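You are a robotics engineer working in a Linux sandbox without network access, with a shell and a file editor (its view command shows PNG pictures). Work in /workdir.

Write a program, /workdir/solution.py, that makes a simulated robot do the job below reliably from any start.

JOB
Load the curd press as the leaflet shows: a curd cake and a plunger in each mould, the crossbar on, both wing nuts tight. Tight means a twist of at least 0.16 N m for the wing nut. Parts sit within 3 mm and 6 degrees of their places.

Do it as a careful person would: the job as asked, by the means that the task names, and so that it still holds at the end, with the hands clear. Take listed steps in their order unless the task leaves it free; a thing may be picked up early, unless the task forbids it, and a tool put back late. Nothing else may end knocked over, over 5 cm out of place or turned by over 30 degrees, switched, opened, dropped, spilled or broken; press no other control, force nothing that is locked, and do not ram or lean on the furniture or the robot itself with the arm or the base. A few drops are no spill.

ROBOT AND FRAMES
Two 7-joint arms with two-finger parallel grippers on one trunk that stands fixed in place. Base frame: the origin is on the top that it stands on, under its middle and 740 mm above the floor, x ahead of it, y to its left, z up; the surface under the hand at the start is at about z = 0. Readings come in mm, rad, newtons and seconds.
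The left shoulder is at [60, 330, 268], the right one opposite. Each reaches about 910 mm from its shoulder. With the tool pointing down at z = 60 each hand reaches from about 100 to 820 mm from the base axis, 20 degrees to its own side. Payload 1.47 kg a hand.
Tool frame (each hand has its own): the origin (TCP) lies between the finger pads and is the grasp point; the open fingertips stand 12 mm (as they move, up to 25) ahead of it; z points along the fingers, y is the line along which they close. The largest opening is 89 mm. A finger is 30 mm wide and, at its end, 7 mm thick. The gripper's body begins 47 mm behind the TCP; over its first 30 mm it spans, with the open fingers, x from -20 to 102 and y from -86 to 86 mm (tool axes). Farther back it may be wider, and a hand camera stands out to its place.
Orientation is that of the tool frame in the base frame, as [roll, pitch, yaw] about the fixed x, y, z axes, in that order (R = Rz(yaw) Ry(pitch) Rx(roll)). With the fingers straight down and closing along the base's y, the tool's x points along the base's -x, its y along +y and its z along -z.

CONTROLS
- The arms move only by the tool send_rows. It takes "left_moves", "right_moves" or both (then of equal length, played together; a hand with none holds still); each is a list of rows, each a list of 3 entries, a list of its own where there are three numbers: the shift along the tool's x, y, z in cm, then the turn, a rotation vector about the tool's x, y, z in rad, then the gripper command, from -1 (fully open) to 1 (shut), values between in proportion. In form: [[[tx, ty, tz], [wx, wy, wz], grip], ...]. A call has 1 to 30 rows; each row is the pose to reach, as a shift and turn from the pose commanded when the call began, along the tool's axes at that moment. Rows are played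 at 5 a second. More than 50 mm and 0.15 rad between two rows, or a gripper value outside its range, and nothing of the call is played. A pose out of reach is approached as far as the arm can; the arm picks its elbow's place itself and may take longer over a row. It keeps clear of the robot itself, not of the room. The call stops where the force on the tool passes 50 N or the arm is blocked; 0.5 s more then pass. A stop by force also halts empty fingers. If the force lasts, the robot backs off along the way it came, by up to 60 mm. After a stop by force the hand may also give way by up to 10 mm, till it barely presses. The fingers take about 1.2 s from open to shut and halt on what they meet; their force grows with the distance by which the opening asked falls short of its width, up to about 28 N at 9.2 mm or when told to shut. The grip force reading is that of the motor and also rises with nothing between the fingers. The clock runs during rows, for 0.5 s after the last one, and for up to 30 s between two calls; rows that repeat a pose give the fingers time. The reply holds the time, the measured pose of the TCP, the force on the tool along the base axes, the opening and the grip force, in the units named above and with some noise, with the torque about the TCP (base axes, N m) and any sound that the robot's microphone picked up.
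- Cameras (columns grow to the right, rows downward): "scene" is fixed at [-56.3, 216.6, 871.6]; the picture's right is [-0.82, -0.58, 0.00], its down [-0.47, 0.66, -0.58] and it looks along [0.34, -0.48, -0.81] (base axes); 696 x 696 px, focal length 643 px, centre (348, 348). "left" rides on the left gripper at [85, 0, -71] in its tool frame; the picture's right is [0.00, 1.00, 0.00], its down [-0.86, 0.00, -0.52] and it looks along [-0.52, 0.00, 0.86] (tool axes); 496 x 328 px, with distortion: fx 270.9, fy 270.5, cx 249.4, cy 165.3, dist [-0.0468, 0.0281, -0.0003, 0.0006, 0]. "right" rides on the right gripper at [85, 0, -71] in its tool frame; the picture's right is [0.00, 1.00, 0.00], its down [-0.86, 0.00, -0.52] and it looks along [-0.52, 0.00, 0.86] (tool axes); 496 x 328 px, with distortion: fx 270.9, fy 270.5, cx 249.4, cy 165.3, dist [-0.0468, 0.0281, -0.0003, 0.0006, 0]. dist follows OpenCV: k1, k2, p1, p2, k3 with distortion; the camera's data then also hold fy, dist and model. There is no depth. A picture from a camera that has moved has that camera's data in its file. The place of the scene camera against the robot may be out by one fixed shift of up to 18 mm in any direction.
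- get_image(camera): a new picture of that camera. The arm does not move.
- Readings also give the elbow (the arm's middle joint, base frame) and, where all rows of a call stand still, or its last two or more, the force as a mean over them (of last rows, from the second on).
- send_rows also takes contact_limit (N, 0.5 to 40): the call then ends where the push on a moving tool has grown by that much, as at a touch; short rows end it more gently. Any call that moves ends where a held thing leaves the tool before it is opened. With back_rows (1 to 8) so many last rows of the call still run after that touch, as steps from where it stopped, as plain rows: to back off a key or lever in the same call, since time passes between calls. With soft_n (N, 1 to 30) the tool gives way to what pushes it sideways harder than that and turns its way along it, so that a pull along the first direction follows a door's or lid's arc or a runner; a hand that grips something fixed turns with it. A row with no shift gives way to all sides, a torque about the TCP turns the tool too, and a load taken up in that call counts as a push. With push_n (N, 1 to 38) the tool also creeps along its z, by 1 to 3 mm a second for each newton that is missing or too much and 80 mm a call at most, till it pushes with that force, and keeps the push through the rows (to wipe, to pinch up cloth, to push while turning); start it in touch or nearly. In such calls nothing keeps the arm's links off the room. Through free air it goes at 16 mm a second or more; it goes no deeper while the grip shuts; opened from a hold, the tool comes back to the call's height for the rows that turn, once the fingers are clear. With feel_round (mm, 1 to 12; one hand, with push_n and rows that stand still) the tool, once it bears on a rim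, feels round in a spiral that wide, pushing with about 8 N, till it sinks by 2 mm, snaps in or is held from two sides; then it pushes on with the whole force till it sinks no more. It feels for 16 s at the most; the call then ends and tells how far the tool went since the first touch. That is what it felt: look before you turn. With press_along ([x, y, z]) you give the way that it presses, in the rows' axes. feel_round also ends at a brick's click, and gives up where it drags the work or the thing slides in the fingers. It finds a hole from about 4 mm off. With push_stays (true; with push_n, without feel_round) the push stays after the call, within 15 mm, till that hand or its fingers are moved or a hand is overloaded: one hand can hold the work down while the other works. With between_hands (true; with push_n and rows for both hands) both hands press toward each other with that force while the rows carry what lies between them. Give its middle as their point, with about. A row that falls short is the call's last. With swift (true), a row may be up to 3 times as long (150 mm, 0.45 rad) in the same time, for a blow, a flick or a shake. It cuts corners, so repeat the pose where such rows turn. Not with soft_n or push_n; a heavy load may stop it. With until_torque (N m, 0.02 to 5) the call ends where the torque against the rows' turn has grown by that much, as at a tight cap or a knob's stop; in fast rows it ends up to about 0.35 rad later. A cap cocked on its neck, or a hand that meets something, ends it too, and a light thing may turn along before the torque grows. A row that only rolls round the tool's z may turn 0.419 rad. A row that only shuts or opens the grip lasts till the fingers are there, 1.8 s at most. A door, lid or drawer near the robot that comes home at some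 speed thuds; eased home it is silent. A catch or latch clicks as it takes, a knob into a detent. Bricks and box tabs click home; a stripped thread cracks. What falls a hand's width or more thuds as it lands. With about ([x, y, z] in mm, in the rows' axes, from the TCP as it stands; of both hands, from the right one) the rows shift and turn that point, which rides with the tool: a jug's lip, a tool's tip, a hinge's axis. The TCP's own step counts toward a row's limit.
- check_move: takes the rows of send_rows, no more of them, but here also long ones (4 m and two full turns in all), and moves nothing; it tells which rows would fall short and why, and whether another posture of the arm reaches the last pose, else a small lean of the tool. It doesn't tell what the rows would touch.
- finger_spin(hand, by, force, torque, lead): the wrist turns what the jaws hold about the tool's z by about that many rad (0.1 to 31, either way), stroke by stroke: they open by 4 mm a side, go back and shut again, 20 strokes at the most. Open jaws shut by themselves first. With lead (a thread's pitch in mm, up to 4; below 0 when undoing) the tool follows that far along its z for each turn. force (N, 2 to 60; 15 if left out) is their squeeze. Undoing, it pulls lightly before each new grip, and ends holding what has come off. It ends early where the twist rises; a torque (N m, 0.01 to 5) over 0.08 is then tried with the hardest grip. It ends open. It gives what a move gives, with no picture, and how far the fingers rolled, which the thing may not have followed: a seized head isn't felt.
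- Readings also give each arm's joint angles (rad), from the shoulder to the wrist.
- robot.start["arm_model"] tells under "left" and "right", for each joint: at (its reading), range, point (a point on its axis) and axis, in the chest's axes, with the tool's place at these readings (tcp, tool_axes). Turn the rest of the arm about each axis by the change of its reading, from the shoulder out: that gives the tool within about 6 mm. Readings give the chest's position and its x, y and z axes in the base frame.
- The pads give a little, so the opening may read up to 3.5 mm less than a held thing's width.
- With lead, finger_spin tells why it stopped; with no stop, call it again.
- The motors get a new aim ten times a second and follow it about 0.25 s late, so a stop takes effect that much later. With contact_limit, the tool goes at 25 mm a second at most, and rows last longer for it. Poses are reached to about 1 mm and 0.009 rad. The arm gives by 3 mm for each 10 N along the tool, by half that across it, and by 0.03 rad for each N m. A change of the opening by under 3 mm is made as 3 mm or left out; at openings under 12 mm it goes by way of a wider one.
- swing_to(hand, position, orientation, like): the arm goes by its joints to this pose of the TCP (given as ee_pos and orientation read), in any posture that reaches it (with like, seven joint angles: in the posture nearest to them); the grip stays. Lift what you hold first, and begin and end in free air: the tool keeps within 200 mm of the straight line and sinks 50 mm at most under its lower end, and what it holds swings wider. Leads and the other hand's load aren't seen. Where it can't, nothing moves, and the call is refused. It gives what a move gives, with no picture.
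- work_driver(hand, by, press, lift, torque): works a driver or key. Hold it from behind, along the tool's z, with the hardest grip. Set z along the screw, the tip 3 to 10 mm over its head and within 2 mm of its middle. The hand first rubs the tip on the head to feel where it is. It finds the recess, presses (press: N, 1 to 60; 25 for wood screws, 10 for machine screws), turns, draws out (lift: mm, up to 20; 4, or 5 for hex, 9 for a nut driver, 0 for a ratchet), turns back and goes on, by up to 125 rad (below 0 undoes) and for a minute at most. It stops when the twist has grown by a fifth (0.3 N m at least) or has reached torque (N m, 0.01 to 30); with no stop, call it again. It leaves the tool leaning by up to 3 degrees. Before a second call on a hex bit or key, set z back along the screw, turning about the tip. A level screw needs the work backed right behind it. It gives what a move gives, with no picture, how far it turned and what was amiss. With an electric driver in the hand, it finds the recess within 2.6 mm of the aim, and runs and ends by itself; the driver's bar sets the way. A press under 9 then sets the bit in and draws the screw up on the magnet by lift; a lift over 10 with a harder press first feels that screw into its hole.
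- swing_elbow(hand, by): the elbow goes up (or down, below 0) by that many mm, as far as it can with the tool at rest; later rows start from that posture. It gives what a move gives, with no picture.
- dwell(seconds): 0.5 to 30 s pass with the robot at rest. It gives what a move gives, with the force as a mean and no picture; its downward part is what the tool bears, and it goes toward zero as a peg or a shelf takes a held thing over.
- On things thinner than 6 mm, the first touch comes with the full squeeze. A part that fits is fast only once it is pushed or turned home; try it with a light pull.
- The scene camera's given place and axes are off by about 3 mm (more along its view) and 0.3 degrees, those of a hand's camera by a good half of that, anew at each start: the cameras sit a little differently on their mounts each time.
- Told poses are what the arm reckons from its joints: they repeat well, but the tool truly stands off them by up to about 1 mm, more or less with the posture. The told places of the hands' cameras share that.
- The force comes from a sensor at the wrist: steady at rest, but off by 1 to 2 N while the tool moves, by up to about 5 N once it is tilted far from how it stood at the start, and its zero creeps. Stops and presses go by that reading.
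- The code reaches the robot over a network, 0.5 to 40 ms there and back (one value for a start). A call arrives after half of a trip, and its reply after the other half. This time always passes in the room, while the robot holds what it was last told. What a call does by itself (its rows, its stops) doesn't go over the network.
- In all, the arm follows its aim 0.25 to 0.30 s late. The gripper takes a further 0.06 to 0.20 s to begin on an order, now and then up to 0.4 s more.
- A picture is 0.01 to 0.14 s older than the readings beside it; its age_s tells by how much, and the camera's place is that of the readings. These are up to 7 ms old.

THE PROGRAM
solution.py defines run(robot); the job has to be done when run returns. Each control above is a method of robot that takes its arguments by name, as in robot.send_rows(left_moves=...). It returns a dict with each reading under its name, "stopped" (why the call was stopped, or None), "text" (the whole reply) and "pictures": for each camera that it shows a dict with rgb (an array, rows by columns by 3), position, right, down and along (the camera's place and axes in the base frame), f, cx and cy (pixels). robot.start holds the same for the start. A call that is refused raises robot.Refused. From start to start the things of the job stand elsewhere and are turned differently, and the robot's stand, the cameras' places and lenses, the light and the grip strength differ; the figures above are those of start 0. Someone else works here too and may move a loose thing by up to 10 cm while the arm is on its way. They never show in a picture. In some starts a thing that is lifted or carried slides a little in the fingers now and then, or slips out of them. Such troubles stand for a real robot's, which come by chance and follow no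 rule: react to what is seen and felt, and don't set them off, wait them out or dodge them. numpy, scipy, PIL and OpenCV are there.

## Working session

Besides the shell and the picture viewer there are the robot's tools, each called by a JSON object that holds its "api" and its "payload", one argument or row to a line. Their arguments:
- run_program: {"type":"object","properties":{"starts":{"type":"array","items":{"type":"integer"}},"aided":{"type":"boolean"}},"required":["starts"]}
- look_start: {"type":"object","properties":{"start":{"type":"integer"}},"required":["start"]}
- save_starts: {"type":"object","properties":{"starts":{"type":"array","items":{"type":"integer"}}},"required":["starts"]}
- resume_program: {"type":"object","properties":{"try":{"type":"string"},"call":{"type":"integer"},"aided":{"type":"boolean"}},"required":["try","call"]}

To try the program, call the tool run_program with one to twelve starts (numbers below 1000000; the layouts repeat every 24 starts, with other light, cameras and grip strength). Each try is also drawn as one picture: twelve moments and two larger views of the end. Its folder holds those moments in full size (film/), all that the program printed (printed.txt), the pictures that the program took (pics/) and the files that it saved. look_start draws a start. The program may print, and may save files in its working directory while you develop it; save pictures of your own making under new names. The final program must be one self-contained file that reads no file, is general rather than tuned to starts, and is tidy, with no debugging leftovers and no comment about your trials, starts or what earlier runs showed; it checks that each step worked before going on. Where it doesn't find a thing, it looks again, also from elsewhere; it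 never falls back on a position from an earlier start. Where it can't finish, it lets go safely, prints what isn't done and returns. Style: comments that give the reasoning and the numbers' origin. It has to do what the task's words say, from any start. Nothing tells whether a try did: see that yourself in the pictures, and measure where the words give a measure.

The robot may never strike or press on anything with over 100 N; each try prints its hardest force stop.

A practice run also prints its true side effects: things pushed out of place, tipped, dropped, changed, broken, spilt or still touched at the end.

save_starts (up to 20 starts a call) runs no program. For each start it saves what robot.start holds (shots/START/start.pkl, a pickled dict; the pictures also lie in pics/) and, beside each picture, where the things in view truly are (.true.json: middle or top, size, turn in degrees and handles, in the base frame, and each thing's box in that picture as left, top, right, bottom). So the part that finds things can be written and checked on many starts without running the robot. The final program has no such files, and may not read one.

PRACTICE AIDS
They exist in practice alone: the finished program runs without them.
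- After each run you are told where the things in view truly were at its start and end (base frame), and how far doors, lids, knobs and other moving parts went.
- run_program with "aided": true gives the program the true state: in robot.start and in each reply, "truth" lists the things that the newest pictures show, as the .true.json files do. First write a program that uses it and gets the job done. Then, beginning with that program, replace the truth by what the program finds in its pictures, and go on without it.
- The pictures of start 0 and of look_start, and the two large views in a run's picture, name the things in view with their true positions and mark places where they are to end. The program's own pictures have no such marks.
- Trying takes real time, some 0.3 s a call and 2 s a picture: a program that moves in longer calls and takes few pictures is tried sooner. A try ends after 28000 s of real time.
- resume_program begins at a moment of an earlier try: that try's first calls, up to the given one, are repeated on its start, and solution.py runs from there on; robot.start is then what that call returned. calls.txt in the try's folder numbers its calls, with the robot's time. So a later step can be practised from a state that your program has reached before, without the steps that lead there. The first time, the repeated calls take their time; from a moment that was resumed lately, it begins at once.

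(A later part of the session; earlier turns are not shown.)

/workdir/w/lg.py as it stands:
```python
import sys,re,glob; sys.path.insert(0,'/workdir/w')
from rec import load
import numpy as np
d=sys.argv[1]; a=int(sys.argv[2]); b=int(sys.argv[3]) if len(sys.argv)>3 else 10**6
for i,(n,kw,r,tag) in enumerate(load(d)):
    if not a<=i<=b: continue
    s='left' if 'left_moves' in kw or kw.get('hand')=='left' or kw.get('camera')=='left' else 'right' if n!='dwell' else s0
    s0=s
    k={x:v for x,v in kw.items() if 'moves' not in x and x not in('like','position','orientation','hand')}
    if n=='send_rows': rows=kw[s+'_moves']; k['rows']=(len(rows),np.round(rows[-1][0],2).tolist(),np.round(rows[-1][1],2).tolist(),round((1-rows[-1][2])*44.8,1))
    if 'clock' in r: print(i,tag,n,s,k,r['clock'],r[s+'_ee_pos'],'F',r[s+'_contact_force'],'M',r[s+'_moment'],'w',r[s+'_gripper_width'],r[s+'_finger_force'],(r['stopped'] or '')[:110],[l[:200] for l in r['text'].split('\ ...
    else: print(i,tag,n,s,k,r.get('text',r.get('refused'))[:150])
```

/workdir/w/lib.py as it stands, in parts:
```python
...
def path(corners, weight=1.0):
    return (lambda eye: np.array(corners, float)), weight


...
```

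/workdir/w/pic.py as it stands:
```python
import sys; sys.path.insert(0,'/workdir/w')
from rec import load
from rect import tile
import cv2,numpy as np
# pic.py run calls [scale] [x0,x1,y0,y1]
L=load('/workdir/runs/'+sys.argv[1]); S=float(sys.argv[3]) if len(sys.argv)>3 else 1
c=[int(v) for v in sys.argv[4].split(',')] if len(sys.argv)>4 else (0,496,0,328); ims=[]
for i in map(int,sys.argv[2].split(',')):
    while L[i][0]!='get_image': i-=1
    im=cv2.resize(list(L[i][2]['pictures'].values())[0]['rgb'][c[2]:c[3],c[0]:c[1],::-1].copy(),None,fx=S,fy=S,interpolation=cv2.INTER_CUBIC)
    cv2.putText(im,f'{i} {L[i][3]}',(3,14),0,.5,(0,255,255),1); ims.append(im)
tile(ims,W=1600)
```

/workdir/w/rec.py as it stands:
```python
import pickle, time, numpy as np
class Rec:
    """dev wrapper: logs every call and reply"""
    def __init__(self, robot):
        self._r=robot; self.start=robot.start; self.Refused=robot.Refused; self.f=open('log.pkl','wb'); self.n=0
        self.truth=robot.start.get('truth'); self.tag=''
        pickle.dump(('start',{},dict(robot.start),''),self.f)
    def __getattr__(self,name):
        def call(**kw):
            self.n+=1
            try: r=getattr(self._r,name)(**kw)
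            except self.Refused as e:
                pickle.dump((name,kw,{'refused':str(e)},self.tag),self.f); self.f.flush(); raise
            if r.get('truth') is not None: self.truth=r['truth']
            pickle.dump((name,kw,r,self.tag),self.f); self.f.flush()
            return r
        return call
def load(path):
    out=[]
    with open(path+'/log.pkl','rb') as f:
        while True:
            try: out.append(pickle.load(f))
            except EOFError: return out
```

```bash
cd /workdir; cat runs/029_start1/printed.txt | head -30; grep -n -v "place press" runs/029_start1/dev.txt | cut -c1-175 | uniq | grep -n -i -E "cake|EVENT|TROUBLE|twist|tighten|survey" | cut -d: -f3- | head -80
```

```text
cake: the cake slipped out
cake: the fingers did not close on the cake
nut: send_rows was refused (row 1 steps farther than a row can; nothing moved)
nut: send_rows was refused (row 1 steps farther than a row can; nothing moved)
nut: send_rows was refused (row 1 steps farther than a row can; nothing moved)
nut: send_rows was refused (row 1 steps farther than a row can; nothing moved)
nut: send_rows was refused (row 1 steps farther than a row can; nothing moved)
nut: send_rows was refused (row 1 steps farther than a row can; nothing moved)
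Not done: nut.
clock 1407.9 real 1749
[40 58s r74] survey [('press', [225.0, -254.0, -0.0], 0), ('leaflet', [498.0, -252.0, 140.0], 60), ('bar', [156.0, 19.0, 19.0], 4), ('mould', [322.0, -428.0, 13.0], 0), ('mo
[117 170s r193] plan ('cake', (43, 0, 26)) right [295.2  68.5  11.2] yaw -60 [ 0.6  0.6  0.7  1.4  2.7 -1.3 -0.8]
[125 183s r203] fetch cake n2 sh0.78 [294.8 69.  10. ] d[0.1 -0.1 0. ] t0.7 y-60.0 | err[-0.3 0.7 -0. ] t0 y48.0
[128 189s r208] EVENT fetch cake send_rows [] stopped in row 1 (right hand): the held thing left the tool; the commanded pose  [295.3  69.2  57.8] 46.7
[130 192s r212] EVENT fetch cake send_rows [] stopped in row 3 (right hand): the held thing left the tool; the commanded pose  [295.   69.7  69.1] 48.0
[134 197s r218] put TROUBLE the cake slipped out
[150 216s r240] survey [('press', [225.0, -254.0, -0.0], 0), ('leaflet', [498.0, -252.0, 140.0], 60), ('bar', [151.0, 20.0, 5.0], 6), ('plunger', [312.0, -546.0, 12.0], 1),
[150 216s r243] plan ('cake', (43, 0, 26)) right [294.8  69.6   9.5] yaw 150 [ 0.6  0.6  0.8  1.4  2.7 -1.3  1.9]
[157 232s r255] fetch cake n2 sh0.62 [298.7 66.6  7.5] d[-1.  0.8 0.8] t3.6 y150.2 | err[1.8 -0.4 -2.5] t0 y44.0
[160 238s r260] EVENT fetch cake send_rows [] stopped in row 1 (right hand): the held thing left the tool; the commanded pose  [298.8  66.7  55.5] 46.7
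[161 239s r263] fetch TROUBLE the fingers did not close on the cake
[182 266s r291] survey [('press', [225.0, -254.0, -0.0], 0), ('leaflet', [498.0, -252.0, 140.0], 60), ('bar', [154.0, 18.0, 17.0], 7), ('plunger', [218.0, -547.0, 10.0], 1)
[182 266s r294] plan ('cake', (43, 0, 26)) right [295.   70.1   9.4] yaw 150 [ 0.6  0.6  0.8  1.4  2.7 -1.3  1.9]
[189 281s r306] fetch cake n2 sh0.56 [298.8 66.9  7.9] d[-1.5 1.3 1.1] t3.6 y150.2 | err[1.9 -1.2 -2.1] t0 y45.0
[192 288s r312] EVENT fetch cake send_rows [] stopped in row 1 (right hand): the held thing left the tool; the commanded pose  [298.6  67.1  54.9] 44.8
[197 293s r319] held cake n1 sh0.50 [296.  69.9 186.1] d[-3.  3.  1.4] t2.5 y150.1 | err[0.6 0.2 -0.9] t0 y47.0 w44.8 inhand[4.  0.9 45.6]
[197 293s r319] held cake n1 sh0.64 [296.5 69.6 186.7] d[-2.5 2.7 2. ] t2.1 y150.1 | err[-0.2 0.9 -0.3] t0 y47.0 w44.8 inhand[3.4 0.9 45. ]
[201 299s r327] held cake n1 sh0.64 [225.1 -297.1 184.7] d[-1.3 0.2 -0.1] t0.8 y135.1 | err[-0.6 1.  0.7] t2 y33.0 w44.5 inhand[4.4 0.2 45.1]
[201 299s r327] held cake n1 sh0.64 [225.1 -297.1 184.7] d[-1.3 0.2 -0. ] t0.8 y135.1 | err[-0.6 1.  0.7] t2 y33.0 w44.5 inhand[4.4 0.2 45. ]
[204 302s r331] held cake n1 sh0.70 [225.3 -296.7  97.7] d[0.4 -0.1 -0.5] t0.2 y135.1 | err[-0.6 1.2 -0.3] t2 y33.0 w44.5 inhand[4.  0.4 45.6]
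[204 302s r331] held cake n1 sh0.70 [225.3 -296.7  97.7] d[0.4 -0.1 -0.5] t0.2 y135.1 | err[-0.6 1.2 -0.3] t2 y33.0 w44.5 inhand[4.  0.4 45.6]
[211 310s r340] check cake n1 sh0.81 [226.4 -295.2  22.8] d[1.  1.5 -3.2] t0.5 y135.1 | err[0.4 -0. -3.2] t0 y38.0
[213 313s r345] plan ('cake', (-43, 0, 26)) right [332.2 -81.3  10.1] yaw -150 [ 2.8 -0.9 -1.4  1.9  2.3 -1.5  1.1]
[221 324s r353] fetch cake n2 sh0.86 [332.3 -82.7 10.5] d[-0.  0.1 -0. ] t0.8 y-150.0 | err[0. 1.2 0.5] t0 y167.0
[228 334s r365] held cake n1 sh0.70 [332.9 -81.9 184.9] d[0.5 0.5 -0.5] t2.2 y-150.1 | err[0.2 0.7 -0.2] t0 y167.0 w44.0 inhand[-1.  0.6 48.4]
[228 334s r365] held cake n1 sh0.70 [332.9 -81.9 184.9] d[0.4 0.5 -0.5] t2.3 y-150.1 | err[0.1 0.7 -0.1] t0 y167.0 w44.0 inhand[-1.  0.6 48.4]
[231 338s r372] held cake n1 sh0.63 [226.3 -209.8 184.9] d[0.2 0.2 0.3] t0.3 y-134.7 | err[0.3 0.3 -0.1] t2 y-178.0 w44.0 inhand[-1.3 0.5 48.2]
[231 338s r372] held cake n1 sh0.63 [226.3 -209.8 184.9] d[0.2 0.2 0.3] t0.3 y-134.7 | err[0.3 0.3 -0.1] t2 y-178.0 w44.0 inhand[-1.3 0.5 48.2]
[234 341s r376] held cake n1 sh0.74 [224.7 -211.8  97.9] d[0.1 -0.3 0.2] t0.2 y-134.7 | err[-0.2 1.2 -0.1] t2 y-178.0 w44.0 inhand[-1.1 0.3 48. ]
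[234 341s r376] held cake n1 sh0.74 [224.7 -211.8  97.9] d[0.1 -0.3 0.2] t0.2 y-134.7 | err[-0.2 1.2 -0.1] t2 y-178.0 w44.0 inhand[-1.1 0.3 48. ]
[241 350s r387] check cake n1 sh0.53 [227.6 -210.3  27.8] d[2.6 0.4 1.8] t0.9 y-134.7 | err[2.6 4.4 1.8] t0 y-179.0
[368 516s r576] tighten nut n1 sh0.68 [224.6 -353.3 147. ] d[-0.1 0.1 0.5] t0.6 y-149.6 | err[-0.5 1.7 1.5] t0 y-150.0
[371 524s r583] twist 30 0.01 54.4
[422 632s r754] twist 47 0.02 16.3
[423 634s r758] twist 44 0.03 16.3
[424 636s r762] twist 40 0.03 16.3
[425 637s r765] twist 37 0.04 16.3
[426 639s r769] twist 34 0.09 16.0
[427 640s r773] twist 30 0.11 16.0
[428 642s r777] twist 27 0.15 16.0
[429 643s r782] twist 23 0.2 16.0
[430 645s r786] twist 20 0.23 16.0
[431 646s r790] twist 16 0.26 16.0
[432 648s r794] twist 13 0.27 16.3
[433 649s r798] twist 10 0.29 16.3
[434 651s r802] twist 10 0.29 16.3
[439 656s r807] tighten ok
[471 696s r853] tighten nut n1 sh0.67 [224.9 -154.  146.2] d[0.1 -0.5 0.6] t0.7 y-150.4 | err[-0.2 1.1 0.7] t0 y-151.0
[474 702s r858] twist -150 -0.01 54.4
[521 810s r1061] twist 27 0.12 16.3
[522 811s r1064] twist 24 0.14 16.3
[523 813s r1068] twist 20 0.18 16.3
[525 814s r1070] call TROUBLE send_rows was refused (row 1 steps farther than a row can; nothing moved)
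[525 814s r1070] tighten TROUBLE send_rows was refused (row 1 steps farther than a row can; nothing moved)
[546 842s r1097] survey [('press', [225.0, -254.0, -0.0], 0), ('leaflet', [498.0, -252.0, 140.0], 60), ('nut', [95.0, -283.0, 21.0], 0), ('mould', [226.0, -297.0, 26.0], 0
[551 852s r1106] tighten nut n1 sh0.68 [223.6 -153.4 140.7] d[-1.2 0.6 -5.5] t0.5 y-137.4 | err[-1.5 0.7 3.2] t0 y-138.0
[554 863s r1114] twist 43 -0.02 54.4
[557 867s r1122] twist 38 0.01 17.3
[558 869s r1125] twist 34 0.02 16.8
[559 870s r1128] twist 31 -0.03 16.8
[560 872s r1131] twist 28 -0.06 16.3
[561 874s r1135] twist 24 -0.07 16.3
[562 875s r1139] twist 21 0.16 16.0
[564 877s r1141] call TROUBLE send_rows was refused (row 1 steps farther than a row can; nothing moved)
[564 877s r1141] tighten TROUBLE send_rows was refused (row 1 steps farther than a row can; nothing moved)
[623 964s r1236] survey [('press', [225.0, -254.0, -0.0], 0), ('leaflet', [498.0, -252.0, 140.0], 60), ('mould', [226.0, -297.0, 26.0], 0), ('mould', [225.0, -211.0, 26.0]
[630 982s r1253] tighten nut n1 sh0.64 [223.5 -153.3 140.1] d[-0.1 0.1 -0.6] t0.3 y-138.6 | err[-1.6 0.7 2.6] t0 y-138.0
[633 993s r1262] twist 41 -0.02 54.1
[636 997s r1269] twist 35 0.04 17.3
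[637 999s r1273] twist 31 0.01 16.8
[638 1000s r1276] twist 28 -0.02 16.8
[639 1002s r1280] twist 24 -0.1 16.3
[640 1003s r1284] twist 21 0.14 16.0
[642 1005s r1287] call TROUBLE send_rows was refused (row 1 steps farther than a row can; nothing moved)
[642 1005s r1287] tighten TROUBLE send_rows was refused (row 1 steps farther than a row can; nothing moved)
[702 1093s r1384] survey [('press', [225.0, -254.0, -0.0], 0), ('leaflet', [498.0, -252.0, 140.0], 60), ('mould', [226.0, -297.0, 26.0], 0), ('mould', [225.0, -211.0, 26.0
[709 1111s r1402] tighten nut n1 sh0.68 [223.7 -153.5 140.3] d[0.2 -0.2 0.2] t0.3 y-137.6 | err[-1.4 0.5 2.8] t0 y-138.0
[712 1123s r1411] twist 43 -0.01 54.4
[715 1127s r1421] twist 37 0.04 17.3
[716 1128s r1424] twist 34 0.03 17.3
```

View /workdir/runs/029_start7/film.png

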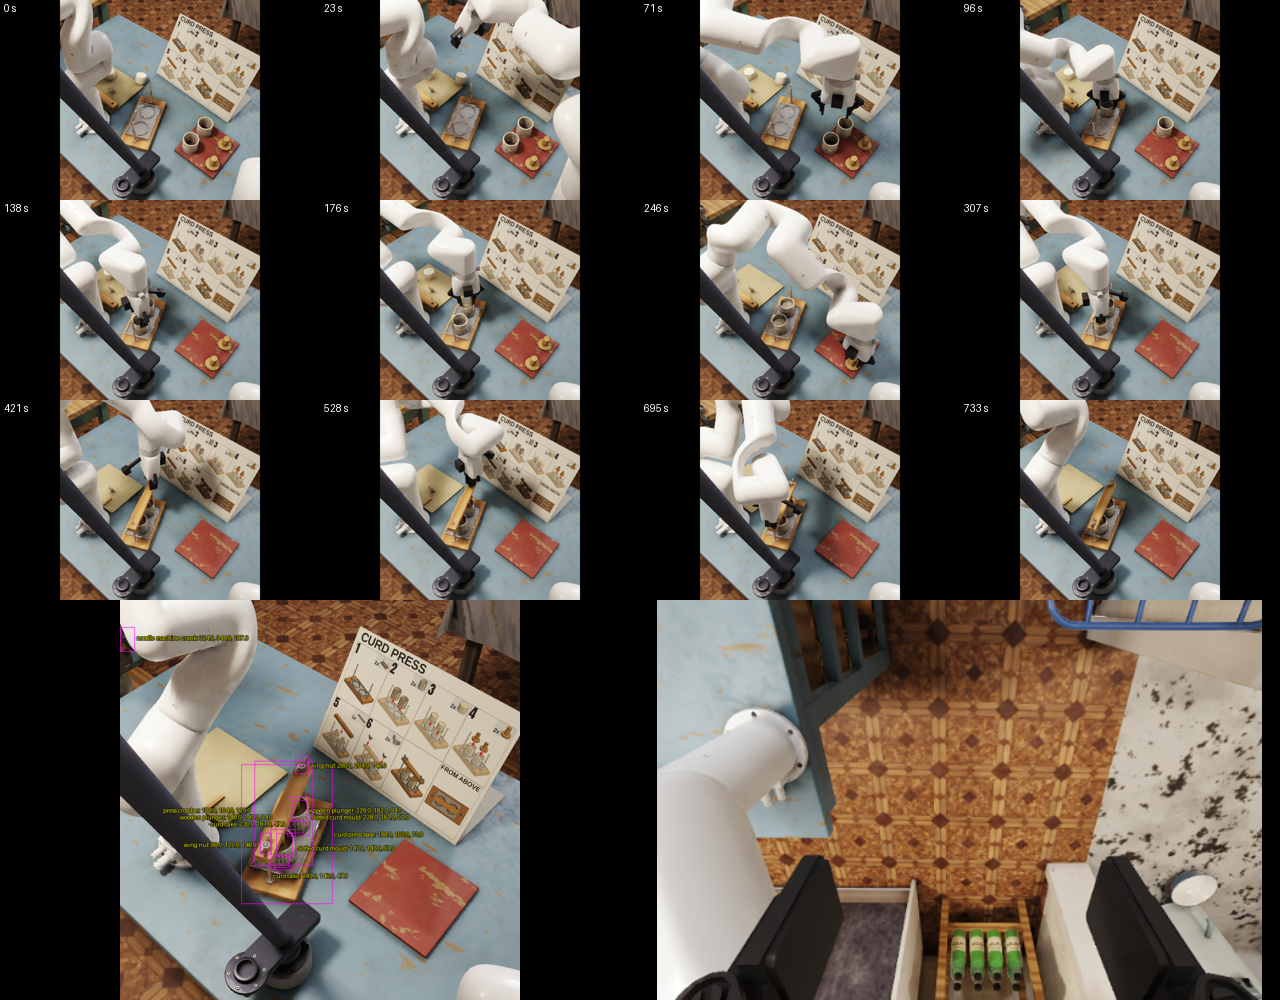

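```bash
cd /workdir; python3 w/lg.py runs/029_start1 126 134 | cut -c1-330; python3 w/lg.py runs/029_start1 158 162 | cut -c1-330;  python3 w/lg.py runs/029_start1 190 194 | cut -c1-330; python3 w/lg.py runs/029_start1 517 526 | cut -c1-330; python3 - <<'E'
import sys; sys.path.insert(0,'w')
from rec import load
L=load('runs/029_start1')
print(L[128][2]['stopped']); print(L[130][2]['stopped'])
E
```

```text
126 fetch cake send_rows right {'rows': (1, [0.01, 0.03, -0.26], [-0.0, 0.0, 0.0], 63.0)} 183.8 [294.9, 68.7, 96.4] F [0.0, -0.4, -0.3] M [0.05, -0.02, 0.01] w 62.4 0.1  
127 fetch cake send_rows right {'contact_limit': 5, 'rows': (13, [-0.0, 0.0, 3.8], [-0.0, 0.0, 0.0], 63.0)} 187.0 [295.4, 69.3, 57.6] F [-0.1, -0.6, -0.1] M [0.09, -0.03, 0.0] w 62.4 0.0  
128 fetch cake send_rows right {'rows': (1, [0.0, 0.0, 0.0], [0.0, 0.0, 0.0], 44.0)} 188.9 [295.3, 69.2, 57.8] F [0.5, -0.1, 0.0] M [0.06, 0.02, 0.01] w 46.7 0.8 stopped in row 1 (right hand): the held thing left the tool; the commanded pose is now the measured one 
129 fetch cake send_rows right {'rows': (1, [0.0, 0.0, 0.0], [0.0, 0.0, 0.0], 44.0)} 190.8 [295.4, 69.4, 58.5] F [-0.1, -0.9, 1.8] M [0.04, 0.02, 0.02] w 43.5 8.0  
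130 fetch cake send_rows right {'rows': (6, [0.01, -0.01, -3.0], [0.0, 0.0, 0.0], 44.0)} 191.6 [295.0, 69.7, 69.1] F [0.4, -0.4, 0.2] M [0.1, -0.05, 0.0] w 48.0 1.7 stopped in row 3 (right hand): the held thing left the tool; the commanded pose is now the measured one 
131 fetch cake send_rows right {'rows': (4, [0.06, -0.01, -1.87], [-0.0, -0.0, 0.0], 44.0)} 193.5 [295.7, 68.8, 88.0] F [-0.3, -0.3, -0.4] M [0.05, -0.05, 0.0] w 44.0 0.1  
132 fetch cake send_rows right {'rows': (8, [0.03, -0.05, -14.5], [0.0, 0.0, 0.0], 44.0)} 195.6 [295.0, 68.9, 232.9] F [0.0, -0.6, -0.1] M [0.08, -0.01, 0.0] w 44.0 0.1  
133 put cake dwell right {'seconds': 0.5} 196.6 [295.1, 69.1, 232.5] F [-0.2, -0.4, 0.0] M [0.06, -0.03, 0.0] w 44.0 0.1  
134 put cake get_image right {'camera': 'right'} taken
158 fetch cake send_rows right {'rows': (2, [-0.84, -0.24, -0.58], [-0.03, 0.13, -0.0], 63.0)} 232.6 [298.7, 66.4, 93.1] F [-0.1, -0.7, 0.4] M [0.09, -0.02, 0.01] w 62.1 0.1  
159 fetch cake send_rows right {'contact_limit': 5, 'rows': (13, [-0.0, 0.0, 3.8], [0.0, 0.0, 0.0], 63.0)} 235.8 [298.5, 66.3, 55.1] F [-0.3, -0.5, 0.4] M [0.08, -0.04, 0.02] w 62.1 0.1  
160 fetch cake send_rows right {'rows': (1, [0.0, 0.0, 0.0], [0.0, 0.0, 0.0], 44.0)} 237.6 [298.8, 66.7, 55.5] F [-0.1, -0.4, 0.2] M [0.12, -0.05, 0.01] w 46.7 0.4 stopped in row 1 (right hand): the held thing left the tool; the commanded pose is now the measured one 
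161 fetch cake send_rows right {'rows': (1, [0.0, 0.0, 0.0], [0.0, 0.0, 0.0], 44.0)} 238.9 [298.8, 66.6, 55.5] F [-0.1, -0.4, 0.3] M [0.05, -0.02, 0.01] w 53.1 0.1  
162 clear_hand send_rows right {'rows': (1, [0.0, 0.0, 0.0], [0.0, 0.0, 0.0], 67.1)} 240.2 [298.8, 66.6, 55.5] F [-0.3, -0.6, 0.2] M [0.08, -0.05, 0.01] w 67.2 0.0  
190 fetch cake send_rows right {'rows': (3, [-1.21, -0.14, -0.77], [-0.01, 0.2, -0.0], 63.0)} 282.6 [298.1, 67.6, 93.6] F [-0.2, -0.6, 0.1] M [0.1, -0.03, 0.01] w 62.1 0.0  
191 fetch cake send_rows right {'contact_limit': 5, 'rows': (13, [0.0, 0.0, 3.8], [-0.0, -0.0, 0.0], 63.0)} 285.8 [298.7, 66.9, 55.6] F [-0.2, -0.5, 0.2] M [0.07, -0.03, 0.01] w 62.1 0.1  
192 fetch cake send_rows right {'rows': (1, [0.0, 0.0, 0.0], [0.0, 0.0, 0.0], 44.0)} 287.8 [298.6, 67.1, 54.9] F [-0.1, -0.7, -0.7] M [0.12, -0.04, 0.0] w 44.8 1.3 stopped in row 1 (right hand): the held thing left the tool; the commanded pose is now the measured one 
193 fetch cake send_rows right {'rows': (1, [0.0, 0.0, 0.0], [0.0, 0.0, 0.0], 44.0)} 288.5 [298.6, 67.1, 54.9] F [-0.1, -0.6, 0.0] M [0.08, -0.02, 0.01] w 44.8 2.1  
194 fetch cake send_rows right {'rows': (6, [-0.01, 0.0, -3.0], [0.0, 0.0, 0.0], 44.0)} 290.2 [299.1, 66.8, 85.2] F [-0.4, -0.8, -0.6] M [0.12, -0.06, 0.01] w 44.8 2.0  
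517 tighten send_rows right {'rows': (1, [0.0, 0.0, 0.0], [0.0, 0.0, 0.0], 55.0)} 800.6 [225.0, -153.4, 166.5] F [0.1, 0.0, 0.2] M [0.01, 0.02, -0.02] w 54.7 0.0  
518 tighten send_rows right {'rows': (8, [0.0, 0.0, -0.06], [-0.0, -0.0, -3.14], 55.0)} 802.8 [225.4, -153.4, 167.3] F [0.0, 0.1, 0.0] M [0.0, 0.0, -0.02] w 54.7 0.1  
519 tighten send_rows right {'rows': (1, [0.0, 0.0, 0.0], [0.0, 0.0, 0.0], 0.0)} 804.3 [225.4, -153.3, 167.3] F [-0.2, 0.7, 0.1] M [-0.01, 0.01, -0.01] w 16.3 27.9  
520 tighten send_rows right {'until_torque': 0.08, 'rows': (11, [0.0, 0.0, 0.06], [0.0, 0.0, 3.14], 0.0)} 808.2 [224.1, -154.0, 166.7] F [-0.4, -0.7, 0.2] M [0.06, 0.04, -0.03] w 16.3 27.5 stopped in row 11 (right hand): the torque grew by the amount asked; the commanded pose is now the measured on 
521 twist send_rows right {'rows': (5, [0.11, 0.01, -0.0], [-0.0, 0.0, 0.06], 0.0)} 809.7 [224.2, -154.0, 166.7] F [-1.9, -2.5, 0.6] M [0.04, 0.03, 0.12] w 16.3 28.1  
522 twist send_rows right {'rows': (5, [0.0, 0.0, 0.0], [0.0, 0.0, 0.06], 0.0)} 811.2 [224.1, -154.0, 166.7] F [-2.2, -2.1, 0.5] M [-0.02, 0.14, 0.14] w 16.3 27.6  
523 twist send_rows right {'rows': (5, [0.0, 0.0, 0.0], [0.0, 0.0, 0.06], 0.0)} 812.8 [224.2, -153.9, 166.7] F [-2.0, -3.1, 0.4] M [0.04, -0.01, 0.18] w 16.3 27.8  
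524 tighten send_rows right {'rows': (1, [0.0, 0.0, 0.0], [0.0, 0.0, 0.0], 55.0)} 814.4 [225.0, -153.3, 166.6] F [0.0, -0.3, 0.1] M [0.06, 0.0, -0.01] w 54.4 0.1  
525 tighten send_rows right {'rows': (8, [0.0, 0.0, -0.02], [0.0, 0.0, 2.96], 55.0)} row 1 steps farther than a row can; nothing moved
526 clear_hand send_rows right {'rows': (1, [0.0, 0.0, 0.0], [0.0, 0.0, 0.0], 68.4)} 815.5 [225.0, -153.3, 166.5] F [0.0, -0.1, -0.1] M [0.03, 0.02, -0.02] w 67.5 0.0  
stopped in row 1 (right hand): the held thing left the tool; the commanded pose is now the measured one
stopped in row 3 (right hand): the held thing left the tool; the commanded pose is now the measured one
```

```bash
cd /workdir; cat > w/cakegrips.py <<'E'
import sys,glob; sys.path.insert(0,'w')
from rec import load
import os
for d in sorted(glob.glob('runs/0*')):
    if not os.path.exists(d+'/log.pkl') or (len(sys.argv)>1 and not any(a in d for a in sys.argv[1:])): continue
    try: L=load(d)
    except Exception as e: print(d,e); continue
    out=[]; prev=None
    for i,e in enumerate(L):
        n,kw,r=e[:3]
        if 'clock' not in r or n=='start': continue
        if n=='send_rows':
            s='left' if 'left_moves' in kw else 'right'; ask=round((1-kw[s+'_moves'][-1][2])*44.8,1)
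            if 36<ask<52 and ask not in(42,47): out.append(f"{'|' if prev!=ask else ''}{i}:{ask}>{r[s+'_gripper_width']}/{r[s+'_finger_force']}{'!' if 'left the' in (r['stopped'] or '') else ''}")
            prev=ask
    if out: print(d,' '.join(out)[:700])
E
python3 w/cakegrips.py
```

```text
runs/012_start1 |74:51.0>50.9/0.3 |76:48.0>47.2/1.6 79:48.0>46.7/1.5!
runs/013_start1 |1:51.0>51.2/0.4 |3:48.0>47.2/1.8 |5:45.0>54.1/0.6!
runs/014_start1 |8:48.0>48.0/0.1! |10:45.0>43.5/4.5
runs/015_start1 |8:43.0>46.1/4.5! 10:43.0>42.4/6.0 13:43.0>43.5/2.3 14:43.0>43.5/1.5 21:43.0>42.9/0.1 23:43.0>42.9/0.0 |35:43.0>43.2/4.0 37:43.0>43.2/3.7 40:43.0>43.2/4.0 41:43.0>43.2/3.8 45:43.0>43.2/3.8 47:43.0>43.2/3.7 |53:45.0>45.1/0.0 55:45.0>45.1/0.0 |66:45.0>44.5/0.0 68:45.0>44.5/0.1 70:45.0>44.5/0.1 72:45.0>44.5/0.0 |83:45.0>44.5/0.1 85:45.0>44.5/0.0
runs/016_start1 |10:49.0>49.3/1.0 |11:46.0>44.5/3.6 |12:43.0>41.9/13.0 17:43.0>41.6/3.7 18:43.0>41.6/3.4 22:43.0>41.6/3.3 24:43.0>41.6/3.1 |32:51.0>50.4/0.4 |33:48.0>46.7/1.9 |34:45.0>40.0/14.0 |51:45.0>44.5/0.0 53:45.0>44.0/0.1 |60:45.0>44.5/0.1 61:45.0>44.5/0.0 63:45.0>44.5/0.0 65:45.0>44.5/0.1 |73:45.0>44.5/0.1 74:45.0>44.5/0.1
runs/017_start1 |1:50.0>49.6/0.1
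runs/025_start1 |4:47.5>47.7/1.0 5:47.5>47.7/1.8 6:47.5>47.7/1.2 7:47.5>47.7/1.2 8:47.5>47.7/1.8 9:47.5>47.7/0.7 10:47.5>47.7/1.4 11:47.5>47.7/1.0 12:47.5>47.7/1.3 13:47.5>47.7/1.7! |17:46.0>46.4/4.5! 18:46.0>46.4/1.7! 19:46.0>46.4/1.3 20:46.0>46.4/2.0 21:46.0>46.4/1.3 22:46.0>46.4/1.8 23:46.0>46.4/1.7 24:46.0>46.4/1.3 25:46.0>46.4/2.0 26:46.0>46.4/1.5 |30:44.0>44.5/2.7 31:44.0>44.5/3.4 32:44.0>44.8/3.3 33:44.0>44.5/3.1 34:44.0>44.8/2.8 35:44.0>44.5/3.3 36:44.0>44.5/3.0 37:44.0>44.5/2.7 38:44.0>44.5/2.5 39:44.0>44.5/3.0 |43:47.5>46.7/2.6 44:47.5>46.7/1.2 45:47.5>46.7/1.7 46:47.5>46.7/1.2 47:47.5>46.7/1.7 48:47.5>46.4/1.2 49:47.5>46.4/1.4 50:47.5>46.4/1.9 51:47.5>46.4/1.6 52:47.5>46.4/1.1 |56:46.0>46.4/1.0! 
runs/028_start1 |120:44.0>42.4/5.2 121:44.0>42.4/4.6 122:44.0>42.4/4.8 128:44.0>42.4/4.8 131:44.0>42.4/4.9 132:44.0>42.4/4.8 133:44.0>42.4/4.6 |151:44.0>44.8/3.5 152:44.0>44.5/3.1 153:44.0>44.5/3.3 160:44.0>44.5/3.2 163:44.0>44.5/2.9 164:44.0>44.5/3.7 165:44.0>44.5/3.1 166:44.0>44.5/2.3 169:44.0>44.5/2.1 170:44.0>44.5/2.2 171:44.0>44.5/2.6 172:44.0>44.5/3.0
runs/029_start1 |128:44.0>46.7/0.8! 129:44.0>43.5/8.0 130:44.0>48.0/1.7! 131:44.0>44.0/0.1 132:44.0>44.0/0.1 |160:44.0>46.7/0.4! 161:44.0>53.1/0.1 |192:44.0>44.8/1.3! 193:44.0>44.8/2.1 194:44.0>44.8/2.0 195:44.0>44.8/1.8 202:44.0>44.5/2.2 205:44.0>44.5/2.0 206:44.0>44.5/1.8 |224:44.0>44.5/3.7 225:44.0>44.0/3.4 226:44.0>44.0/3.6 232:44.0>44.0/3.6 235:44.0>44.0/4.0 236:44.0>44.0/3.9
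runs/029_start13 |141:44.0>44.7/3.8 142:44.0>44.7/3.5 143:44.0>44.7/3.1 149:44.0>44.7/3.1 152:44.0>44.7/3.0 153:44.0>44.7/2.8 |218:44.0>44.7/3.6 219:44.0>44.7/2.1 220:44.0>44.7/2.8 227:44.0>44.7/2.9 230:44.0>44.7/2.3 231:44.0>44.7/3.4
runs/029_start7 |112:44.0>44.8/3.6 113:44.0>44.8/2.9 114:44.0>44.8/3.2 120:44.0>44.8/2.4 123:44.0>44.8/3.0 124:44.0>44.8/3.1 |144:44.0>44.8/3.9 145:44.0>44.8/2.6 146:44.0>44.8/3.0 153:44.0>44.8/2.9 156:44.0>44.8/3.4 157:44.0>44.8/2.7
```

```bash
cd /workdir; python3 w/pic.py 029_start1 125,157,189 3 160,340,130,328; tail -5 runs/029_start1/printed.txt; sed -n 125,135p runs/029_start1/calls.txt | cut -c1-200
```

```text
nut: send_rows was refused (row 1 steps farther than a row can; nothing moved)
nut: send_rows was refused (row 1 steps farther than a row can; nothing moved)
nut: send_rows was refused (row 1 steps farther than a row can; nothing moved)
Not done: nut.
clock 1407.9 real 1749
125 183.0 s get_image
126 183.8 s send_rows
127 187.0 s send_rows
128 188.9 s send_rows
129 190.8 s send_rows
130 191.6 s send_rows
131 193.5 s send_rows
132 195.6 s send_rows
133 196.6 s dwell
134 196.6 s get_image
135 197.8 s send_rows
```

View /workdir/w/a.png

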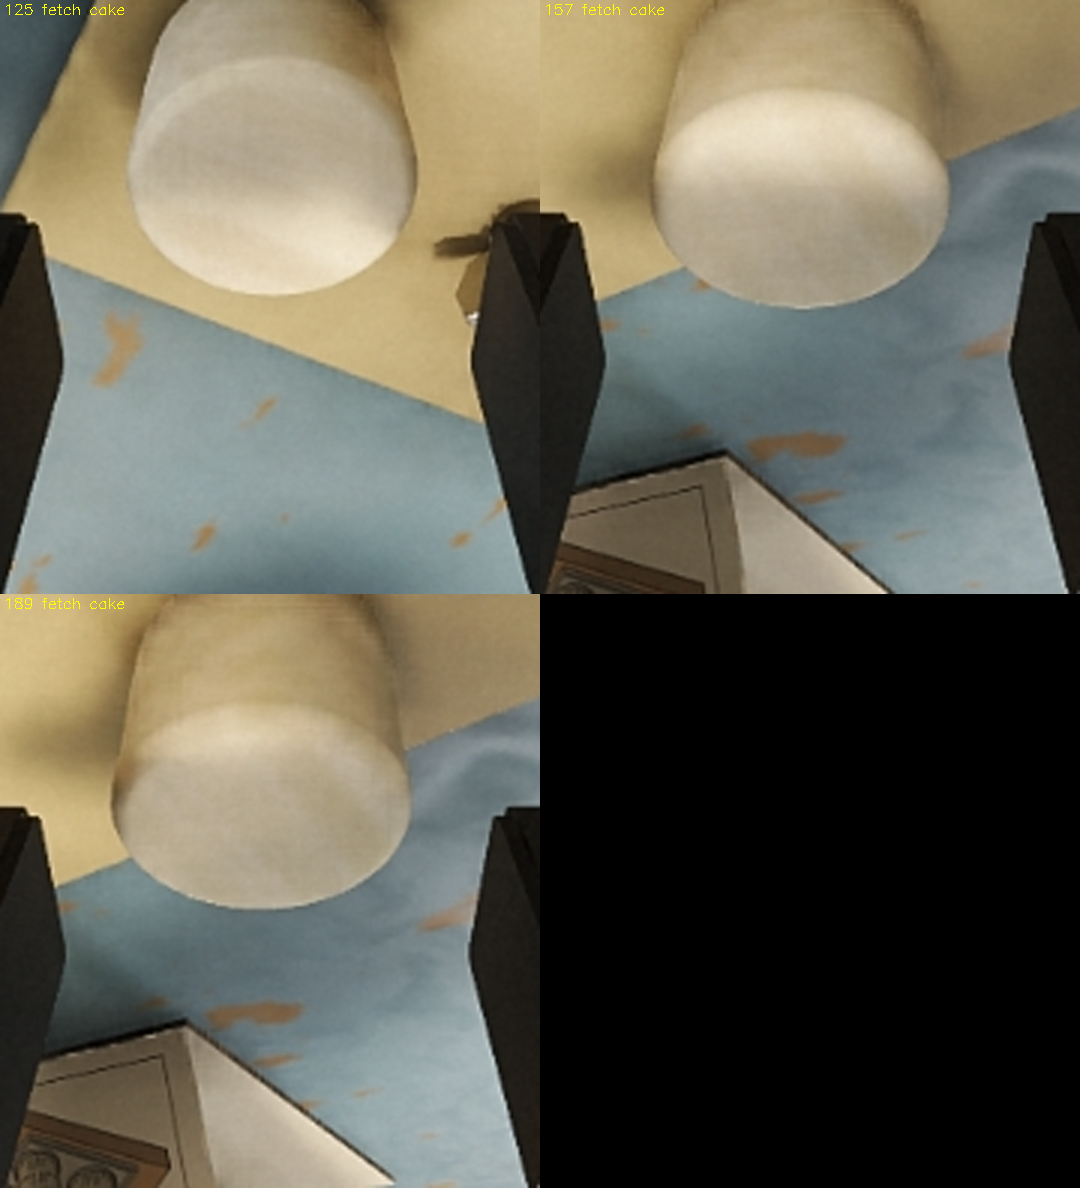

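```bash
cd /workdir; python3 - <<'E'
import sys; sys.path.insert(0,'w')
from rec import load
for d,calls in (('029_start1',(125,157,189,211)),('016_start1',range(1,80))):
    L=load('runs/'+d)
    for i in calls:
        if i<len(L) and L[i][0]=='get_image':
            for t in L[i][2].get('truth') or []:
                if 'cake' in t['name']: print(d,i,{k:v for k,v in t.items() if k!='box'})
E
python3 w/lg.py runs/016_start1 9 18 | cut -c1-250;  python3 w/lg.py runs/016_start1 31 37 | cut -c1-250; python3 w/lg.py runs/013_start1 1 8 | cut -c1-250; ls runs/016_start1 runs
```

```text
029_start1 125 {'name': 'curd cake', 'centre': [332.0, -84.0, 31.0], 'size': [50.0, 50.0, 42.0], 'yaw': 167.0, 'tilt': 0, 'foot_top_z': [10.0, 52.0]}
029_start1 125 {'name': 'curd cake', 'centre': [295.0, 68.0, 31.0], 'size': [50.0, 50.0, 42.0], 'yaw': 48.0, 'tilt': 0, 'foot_top_z': [10.0, 52.0]}
029_start1 157 {'name': 'curd cake', 'centre': [332.0, -84.0, 31.0], 'size': [50.0, 50.0, 42.0], 'yaw': 167.0, 'tilt': 0, 'foot_top_z': [10.0, 52.0]}
029_start1 157 {'name': 'curd cake', 'centre': [296.0, 68.0, 31.0], 'size': [50.0, 50.0, 42.0], 'yaw': 44.0, 'tilt': 0, 'foot_top_z': [10.0, 52.0]}
029_start1 189 {'name': 'curd cake', 'centre': [332.0, -84.0, 31.0], 'size': [50.0, 50.0, 42.0], 'yaw': 167.0, 'tilt': 0, 'foot_top_z': [10.0, 52.0]}
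029_start1 189 {'name': 'curd cake', 'centre': [296.0, 69.0, 31.0], 'size': [50.0, 50.0, 42.0], 'yaw': 45.0, 'tilt': 0, 'foot_top_z': [10.0, 52.0]}
029_start1 211 {'name': 'curd cake', 'centre': [332.0, -84.0, 31.0], 'size': [50.0, 50.0, 42.0], 'yaw': 167.0, 'tilt': 0, 'foot_top_z': [10.0, 52.0]}
029_start1 211 {'name': 'curd cake', 'centre': [226.0, -295.0, 47.0], 'size': [50.0, 50.0, 42.0], 'yaw': 38.0, 'tilt': 0, 'foot_top_z': [26.0, 68.0]}
016_start1 19 {'name': 'curd cake', 'centre': [332.0, -84.0, 217.0], 'size': [50.0, 50.0, 42.0], 'yaw': 169.0, 'tilt': 0, 'foot_top_z': [196.0, 238.0]}
016_start1 19 {'name': 'curd cake', 'centre': [295.0, 68.0, 31.0], 'size': [50.0, 50.0, 42.0], 'yaw': 48.0, 'tilt': 0, 'foot_top_z': [10.0, 52.0]}
016_start1 23 {'name': 'curd cake', 'centre': [225.0, -298.0, 118.0], 'size': [50.0, 50.0, 42.0], 'yaw': 139.0, 'tilt': 0, 'foot_top_z': [97.0, 139.0]}
016_start1 23 {'name': 'curd cake', 'centre': [295.0, 68.0, 31.0], 'size': [50.0, 50.0, 42.0], 'yaw': 48.0, 'tilt': 0, 'foot_top_z': [10.0, 52.0]}
016_start1 27 {'name': 'curd cake', 'centre': [223.0, -301.0, 47.0], 'size': [50.0, 50.0, 42.0], 'yaw': 138.0, 'tilt': 0, 'foot_top_z': [26.0, 68.0]}
016_start1 27 {'name': 'curd cake', 'centre': [295.0, 68.0, 31.0], 'size': [50.0, 50.0, 42.0], 'yaw': 48.0, 'tilt': 0, 'foot_top_z': [10.0, 52.0]}
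016_start1 42 {'name': 'curd cake', 'centre': [223.0, -301.0, 47.0], 'size': [50.0, 50.0, 42.0], 'yaw': 138.0, 'tilt': 0, 'foot_top_z': [26.0, 68.0]}
016_start1 42 {'name': 'curd cake', 'centre': [295.0, 68.0, 218.0], 'size': [50.0, 50.0, 42.0], 'yaw': 48.0, 'tilt': 0, 'foot_top_z': [197.0, 239.0]}
016_start1 46 {'name': 'curd cake', 'centre': [223.0, -301.0, 47.0], 'size': [50.0, 50.0, 42.0], 'yaw': 138.0, 'tilt': 0, 'foot_top_z': [26.0, 68.0]}
016_start1 46 {'name': 'curd cake', 'centre': [225.0, -212.0, 117.0], 'size': [50.0, 50.0, 42.0], 'yaw': 48.0, 'tilt': 0, 'foot_top_z': [96.0, 138.0]}
016_start1 50 {'name': 'curd cake', 'centre': [223.0, -301.0, 47.0], 'size': [50.0, 50.0, 42.0], 'yaw': 138.0, 'tilt': 0, 'foot_top_z': [26.0, 68.0]}
016_start1 50 {'name': 'curd cake', 'centre': [222.0, -213.0, 47.0], 'size': [50.0, 50.0, 42.0], 'yaw': 45.0, 'tilt': 0, 'foot_top_z': [26.0, 68.0]}
016_start1 62 {'name': 'curd cake', 'centre': [223.0, -301.0, 47.0], 'size': [50.0, 50.0, 42.0], 'yaw': 138.0, 'tilt': 0, 'foot_top_z': [26.0, 68.0]}
016_start1 62 {'name': 'curd cake', 'centre': [222.0, -213.0, 47.0], 'size': [50.0, 50.0, 42.0], 'yaw': 45.0, 'tilt': 0, 'foot_top_z': [26.0, 68.0]}
016_start1 75 {'name': 'curd cake', 'centre': [223.0, -301.0, 47.0], 'size': [50.0, 50.0, 42.0], 'yaw': 138.0, 'tilt': 0, 'foot_top_z': [26.0, 68.0]}
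016_start1 75 {'name': 'curd cake', 'centre': [222.0, -213.0, 47.0], 'size': [50.0, 50.0, 42.0], 'yaw': 45.0, 'tilt': 0, 'foot_top_z': [26.0, 68.0]}
9 cake send_rows right {'rows': (1, [0.0, 0.0, 0.0], [0.0, 0.0, 0.0], 52.0)} 112.0 [331.4, -84.1, 59.0] F [0.1, -0.1, 0.1] M [0.01, 0.0, 0.01] w 52.0 0.0  
10 cake send_rows right {'rows': (1, [0.0, 0.0, 0.0], [0.0, 0.0, 0.0], 49.0)} 113.3 [331.4, -83.9, 59.1] F [0.3, 0.8, 0.4] M [0.02, 0.04, 0.0] w 49.3 1.0  
11 cake send_rows right {'rows': (1, [0.0, 0.0, 0.0], [0.0, 0.0, 0.0], 46.0)} 114.2 [331.5, -84.0, 59.5] F [0.2, -0.2, 1.3] M [-0.01, 0.02, 0.02] w 44.5 3.6  
12 cake send_rows right {'rows': (1, [0.0, 0.0, 0.0], [0.0, 0.0, 0.0], 43.0)} 115.2 [331.6, -84.0, 59.5] F [-0.2, -0.5, 3.0] M [-0.09, 0.07, 0.0] w 41.9 13.0  
13 cake dwell right {'seconds': 0.5} 116.2 [331.7, -84.2, 59.5] F [-0.2, -0.6, 0.3] M [0.07, -0.01, 0.01] w 44.0 10.6  
14 cake dwell right {'seconds': 0.5} 117.2 [331.6, -84.2, 58.8] F [0.1, -0.5, -0.2] M [0.05, -0.02, 0.0] w 43.5 0.5  
15 cake dwell right {'seconds': 0.5} 118.2 [331.6, -84.1, 58.9] F [0.0, -0.4, 0.1] M [0.06, -0.02, 0.01] w 47.7 0.1  
16 cake dwell right {'seconds': 0.5} 119.2 [331.6, -84.1, 59.1] F [-0.2, -0.5, 0.9] M [0.03, -0.03, 0.01] w 41.9 4.3  
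17 cake send_rows right {'rows': (5, [0.0, -0.0, -3.0], [0.0, -0.0, -0.0], 43.0)} 120.7 [332.2, -83.9, 89.1] F [0.1, -0.7, -0.7] M [0.1, 0.0, 0.01] w 41.6 3.7  
18 cake send_rows right {'rows': (8, [0.0, 0.0, -15.6], [0.0, 0.0, 0.0], 43.0)} 122.9 [332.2, -84.2, 244.9] F [0.0, -0.6, -0.9] M [0.06, -0.01, 0.01] w 41.6 3.4  
31 cake send_rows right {'rows': (16, [-0.0, -0.0, 18.6], [-0.0, 0.0, -0.0], 66.0)} 142.2 [295.2, 67.7, 58.4] F [0.0, -0.6, -0.2] M [0.09, 0.0, 0.0] w 65.6 0.0  
32 cake send_rows right {'rows': (1, [0.0, 0.0, 0.0], [0.0, 0.0, 0.0], 51.0)} 143.3 [295.0, 67.9, 58.7] F [0.0, -0.7, 0.1] M [0.09, 0.01, 0.0] w 50.4 0.4  
33 cake send_rows right {'rows': (1, [0.0, 0.0, 0.0], [0.0, 0.0, 0.0], 48.0)} 144.6 [295.2, 67.7, 59.1] F [0.1, -0.7, 1.0] M [0.08, 0.01, 0.0] w 46.7 1.9  
34 cake send_rows right {'rows': (1, [0.0, 0.0, 0.0], [0.0, 0.0, 0.0], 45.0)} 145.7 [295.2, 67.7, 59.9] F [-0.5, -1.2, 3.8] M [0.08, 0.01, 0.02] w 40.0 14.0  
35 cake send_rows right {'rows': (1, [0.0, 0.0, 0.0], [0.0, 0.0, 0.0], 42.0)} 146.8 [295.1, 67.6, 58.9] F [0.0, -0.6, 0.7] M [0.09, -0.02, 0.0] w 42.4 4.5  
36 cake dwell right {'seconds': 0.5} 147.8 [295.1, 67.6, 58.9] F [-0.1, -0.4, 0.7] M [0.06, -0.02, 0.01] w 42.4 4.9  
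37 cake dwell right {'seconds': 0.5} 148.9 [295.1, 67.6, 58.9] F [0.1, -0.4, 0.7] M [0.08, 0.0, 0.01] w 42.4 5.2  
1 cake send_rows left {'rows': (1, [0.0, 0.0, 0.0], [0.0, 0.0, 0.0], 51.0)} 94.0 [331.9, -84.5, 59.5] F [-0.4, 0.5, 0.2] M [0.05, 0.01, 0.0] w 51.2 0.4  
2 cake dwell left {'seconds': 0.5} 95.0 [331.8, -84.5, 59.5] F [-0.1, 0.3, 0.2] M [0.07, 0.04, 0.0] w 51.2 0.4  
3 cake send_rows left {'rows': (1, [0.0, 0.0, 0.0], [0.0, 0.0, 0.0], 48.0)} 96.3 [331.8, -84.5, 59.8] F [-0.1, -0.2, 0.8] M [0.08, 0.01, -0.01] w 47.2 1.8  
4 cake dwell left {'seconds': 0.5} 97.3 [331.8, -84.5, 59.8] F [0.1, -0.5, 0.9] M [0.08, 0.01, 0.0] w 47.2 1.8  
5 cake send_rows left {'rows': (1, [0.0, 0.0, 0.0], [0.0, 0.0, 0.0], 45.0)} 98.9 [332.4, -85.1, 59.8] F [-0.2, 0.3, -0.1] M [-0.03, -0.02, -0.01] w 54.1 0.6 stopped in row 1 (left hand): the held thing left the tool; the commanded pose is now the mea
6 cake dwell left {'seconds': 0.5} 99.9 [332.3, -85.3, 60.3] F [-0.4, -0.4, 0.4] M [0.07, -0.07, -0.01] w 41.3 0.1  
7 cake send_rows left {'rows': (1, [0.0, 0.0, 0.0], [0.0, 0.0, 0.0], 42.0)} 102.0 [332.3, -85.2, 60.1] F [-0.3, 0.4, 0.2] M [0.03, 0.0, 0.0] w 43.2 4.4  
8 cake dwell left {'seconds': 0.5} 103.0 [332.4, -85.3, 60.0] F [-0.2, 0.2, 0.1] M [0.0, -0.01, 0.0] w 43.2 4.6  
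runs:
003_start13
004_start0
005_start24
006_start0
007_start1
008_start9
009_start1
009_start16
009_start7
010_start1
011_start1
012_start1
013_start1
014_start1
015_start1
016_start1
017_start1
018_start1
019_start1
020_start1
021_start1
022_start1
023_start1
024_start1
025_start1
026_start1
027_start0
027_start10
027_start11
027_start12
027_start13
027_start2
027_start3
027_start39
027_start4
027_start5
027_start6
027_start8
028_start1
029_start1
029_start13
029_start7

runs/016_start1:
calls.txt
film
film.png
log.pkl
pics
printed.txt
solution.py
```

```bash
cd /workdir; cat > solution.py <<'E'
import numpy as np
def run(robot):
    print([k for k in robot.start.keys()])
    s='right'
    def rows(n,w,z=0): return {s+'_moves':[[[0,0,z*(i+1)/n],[0,0,0],1-2*w/89.6] for i in range(n)]}
    def f(r): return f"{r[s+'_gripper_width']}/{r[s+'_finger_force']}{'!' if r['stopped'] else ''}@{r['clock']-t0:.1f}"
    t0=robot.start['clock']
    for ask in (44,44,44,44,44,43,43,43,43,43):
        out=[f(robot.send_rows(**rows(1,ask)))]
        for k in range(3): out.append(f(robot.dwell(seconds=0.5)))
        r=robot.send_rows(**rows(1,63)); out.append(f(r)); t0=r['clock']
        print(ask,*out)
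E
```

```text
(no output)
```

{"api": "resume_program", "payload": {
  "try": "029_start1",
  "call": 127,
  "aided": true
}}

```text
start 1: the program ran to its end; ended at 246 s after 50 calls; force stops 0; side effects: none; picture: runs/030_start1/film.png
truly, at the start (base frame, mm): curd press base middle [225.0, -255.0, 75.0], turned -90.0 degrees; slotted curd mould middle [218.0, -450.0, 41.0], turned 0.0 degrees; curd cake middle [332.0, -84.0, 31.0], turned 167.0 degrees; wooden plunger middle [218.0, -548.0, 36.0], turned 0.0 degrees; slotted curd mould middle [321.0, -429.0, 41.0], turned -97.0 degrees; curd cake middle [295.0, 68.0, 31.0], turned 48.0 degrees; wooden plunger middle [312.0, -548.0, 36.0], turned 0.0 degrees; press crossbar middle [157.0, 17.0, 27.0], turned -89.0 degrees; wing nut middle [221.0, 74.0, 21.0], turned -122.0 degrees; wing nut middle [218.0, -13.0, 21.0], turned -89.0 degrees; curd press leaflet middle [516.0, -255.0, 133.0], turned -92.0 degrees; cream dairy board middle [233.0, 19.0, 9.0], turned -179.0 degrees; red painted board middle [265.0, -500.0, 5.0], turned 0.0 degrees
truly, at the end (base frame, mm): curd press base middle [225.0, -255.0, 75.0], turned -90.0 degrees; slotted curd mould middle [226.0, -298.0, 57.0], turned 29.0 degrees; curd cake middle [332.0, -84.0, 31.0], turned 167.0 degrees; slotted curd mould middle [225.0, -212.0, 57.0], turned -51.0 degrees; curd cake middle [295.0, 70.0, 31.0], turned 41.0 degrees; press crossbar middle [157.0, 17.0, 27.0], turned -89.0 degrees; wing nut middle [221.0, 74.0, 21.0], turned -122.0 degrees; wing nut middle [218.0, -13.0, 21.0], turned -89.0 degrees; cream dairy board middle [233.0, 19.0, 9.0], turned -179.0 degrees; curd press leaflet middle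 [516.0, -255.0, 133.0], turned -92.0 degrees
['stopped', 'text', 'clock', 'left_ee_pos', 'left_orientation', 'left_contact_force', 'left_moment', 'left_gripper_width', 'left_finger_force', 'left_joint angles', 'left_elbow', 'right_ee_pos', 'right_orientation', 'right_contact_force', 'right_moment', 'right_gripper_width', 'right_finger_force', 'right_joint angles', 'right_elbow', "right joints allow a turn about the tool's z of", 'chest position', 'chest axes', 'truth', 'pictures', 'arm_model']
44 46.7/0.5!@1.9 44.0/10.4@2.9 41.9/15.5@3.9 44.8/3.9@4.9 62.4/0.0@6.1
44 46.4/6.8!@1.7 53.1/0.0@2.8 39.2/14.6@3.8 44.8/1.6@4.8 62.4/0.1@5.9
44 44.5/1.8!@2.1 44.5/2.0@3.1 44.5/1.6@4.1 44.5/2.1@5.1 62.4/0.1@7.2
44 44.5/2.7@1.2 44.0/1.4@2.2 44.0/2.1@3.2 44.0/1.9@4.2 62.1/0.0@5.3
44 42.4/3.1@1.4 42.4/3.5@2.4 42.4/3.6@3.4 42.4/3.1@4.4 62.4/0.2@5.5
43 43.2/2.9@1.4 43.2/2.6@2.4 43.2/2.6@3.4 43.2/2.1@4.4 62.1/0.0@5.5
43 43.2/3.1@1.2 43.2/2.5@2.2 43.2/2.3@3.2 43.2/2.6@4.2 62.1/0.1@5.3
43 43.5/1.2!@2.1 50.4/0.0@3.1 41.3/12.7@4.2 43.2/1.4@5.2 62.1/0.0@6.3
43 43.2/2.5@1.3 43.2/2.3@2.3 43.2/2.4@3.3 43.2/2.6@4.4 62.7/0.0@5.5
43 43.5/1.9!@2.0 42.9/2.6@3.0 45.1/5.6@4.0 42.4/2.6@5.0 62.1/0.0@6.2
```

```bash
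cd /workdir; cat > solution.py <<'E'
import numpy as np
def run(robot):
    s='right'
    def rows(n,w,z=0): return {s+'_moves':[[[0,0,z*(i+1)/n],[0,0,0],1-2*w/89.6] for i in range(n)]}
    def f(r): return f"{r[s+'_gripper_width']}/{r[s+'_finger_force']}{'!' if r['stopped'] else ''}@{r['clock']-t0:.1f}"
    t0=robot.start['clock']
    for ask in (30,):
        out=[f(robot.send_rows(**rows(1,ask)))]
        for k in range(4): out.append(f(robot.dwell(seconds=0.5)))
        r=robot.send_rows(**rows(1,63)); out.append(f(r)); t0=r['clock']
        print(ask,*out)
    robot.send_rows(**rows(3,63,-4)); robot.dwell(seconds=0.5); r=robot.get_image(camera='right'); print([t for t in r['truth'] if 'cake' in t['name']])
E
```

```text
(no output)
```

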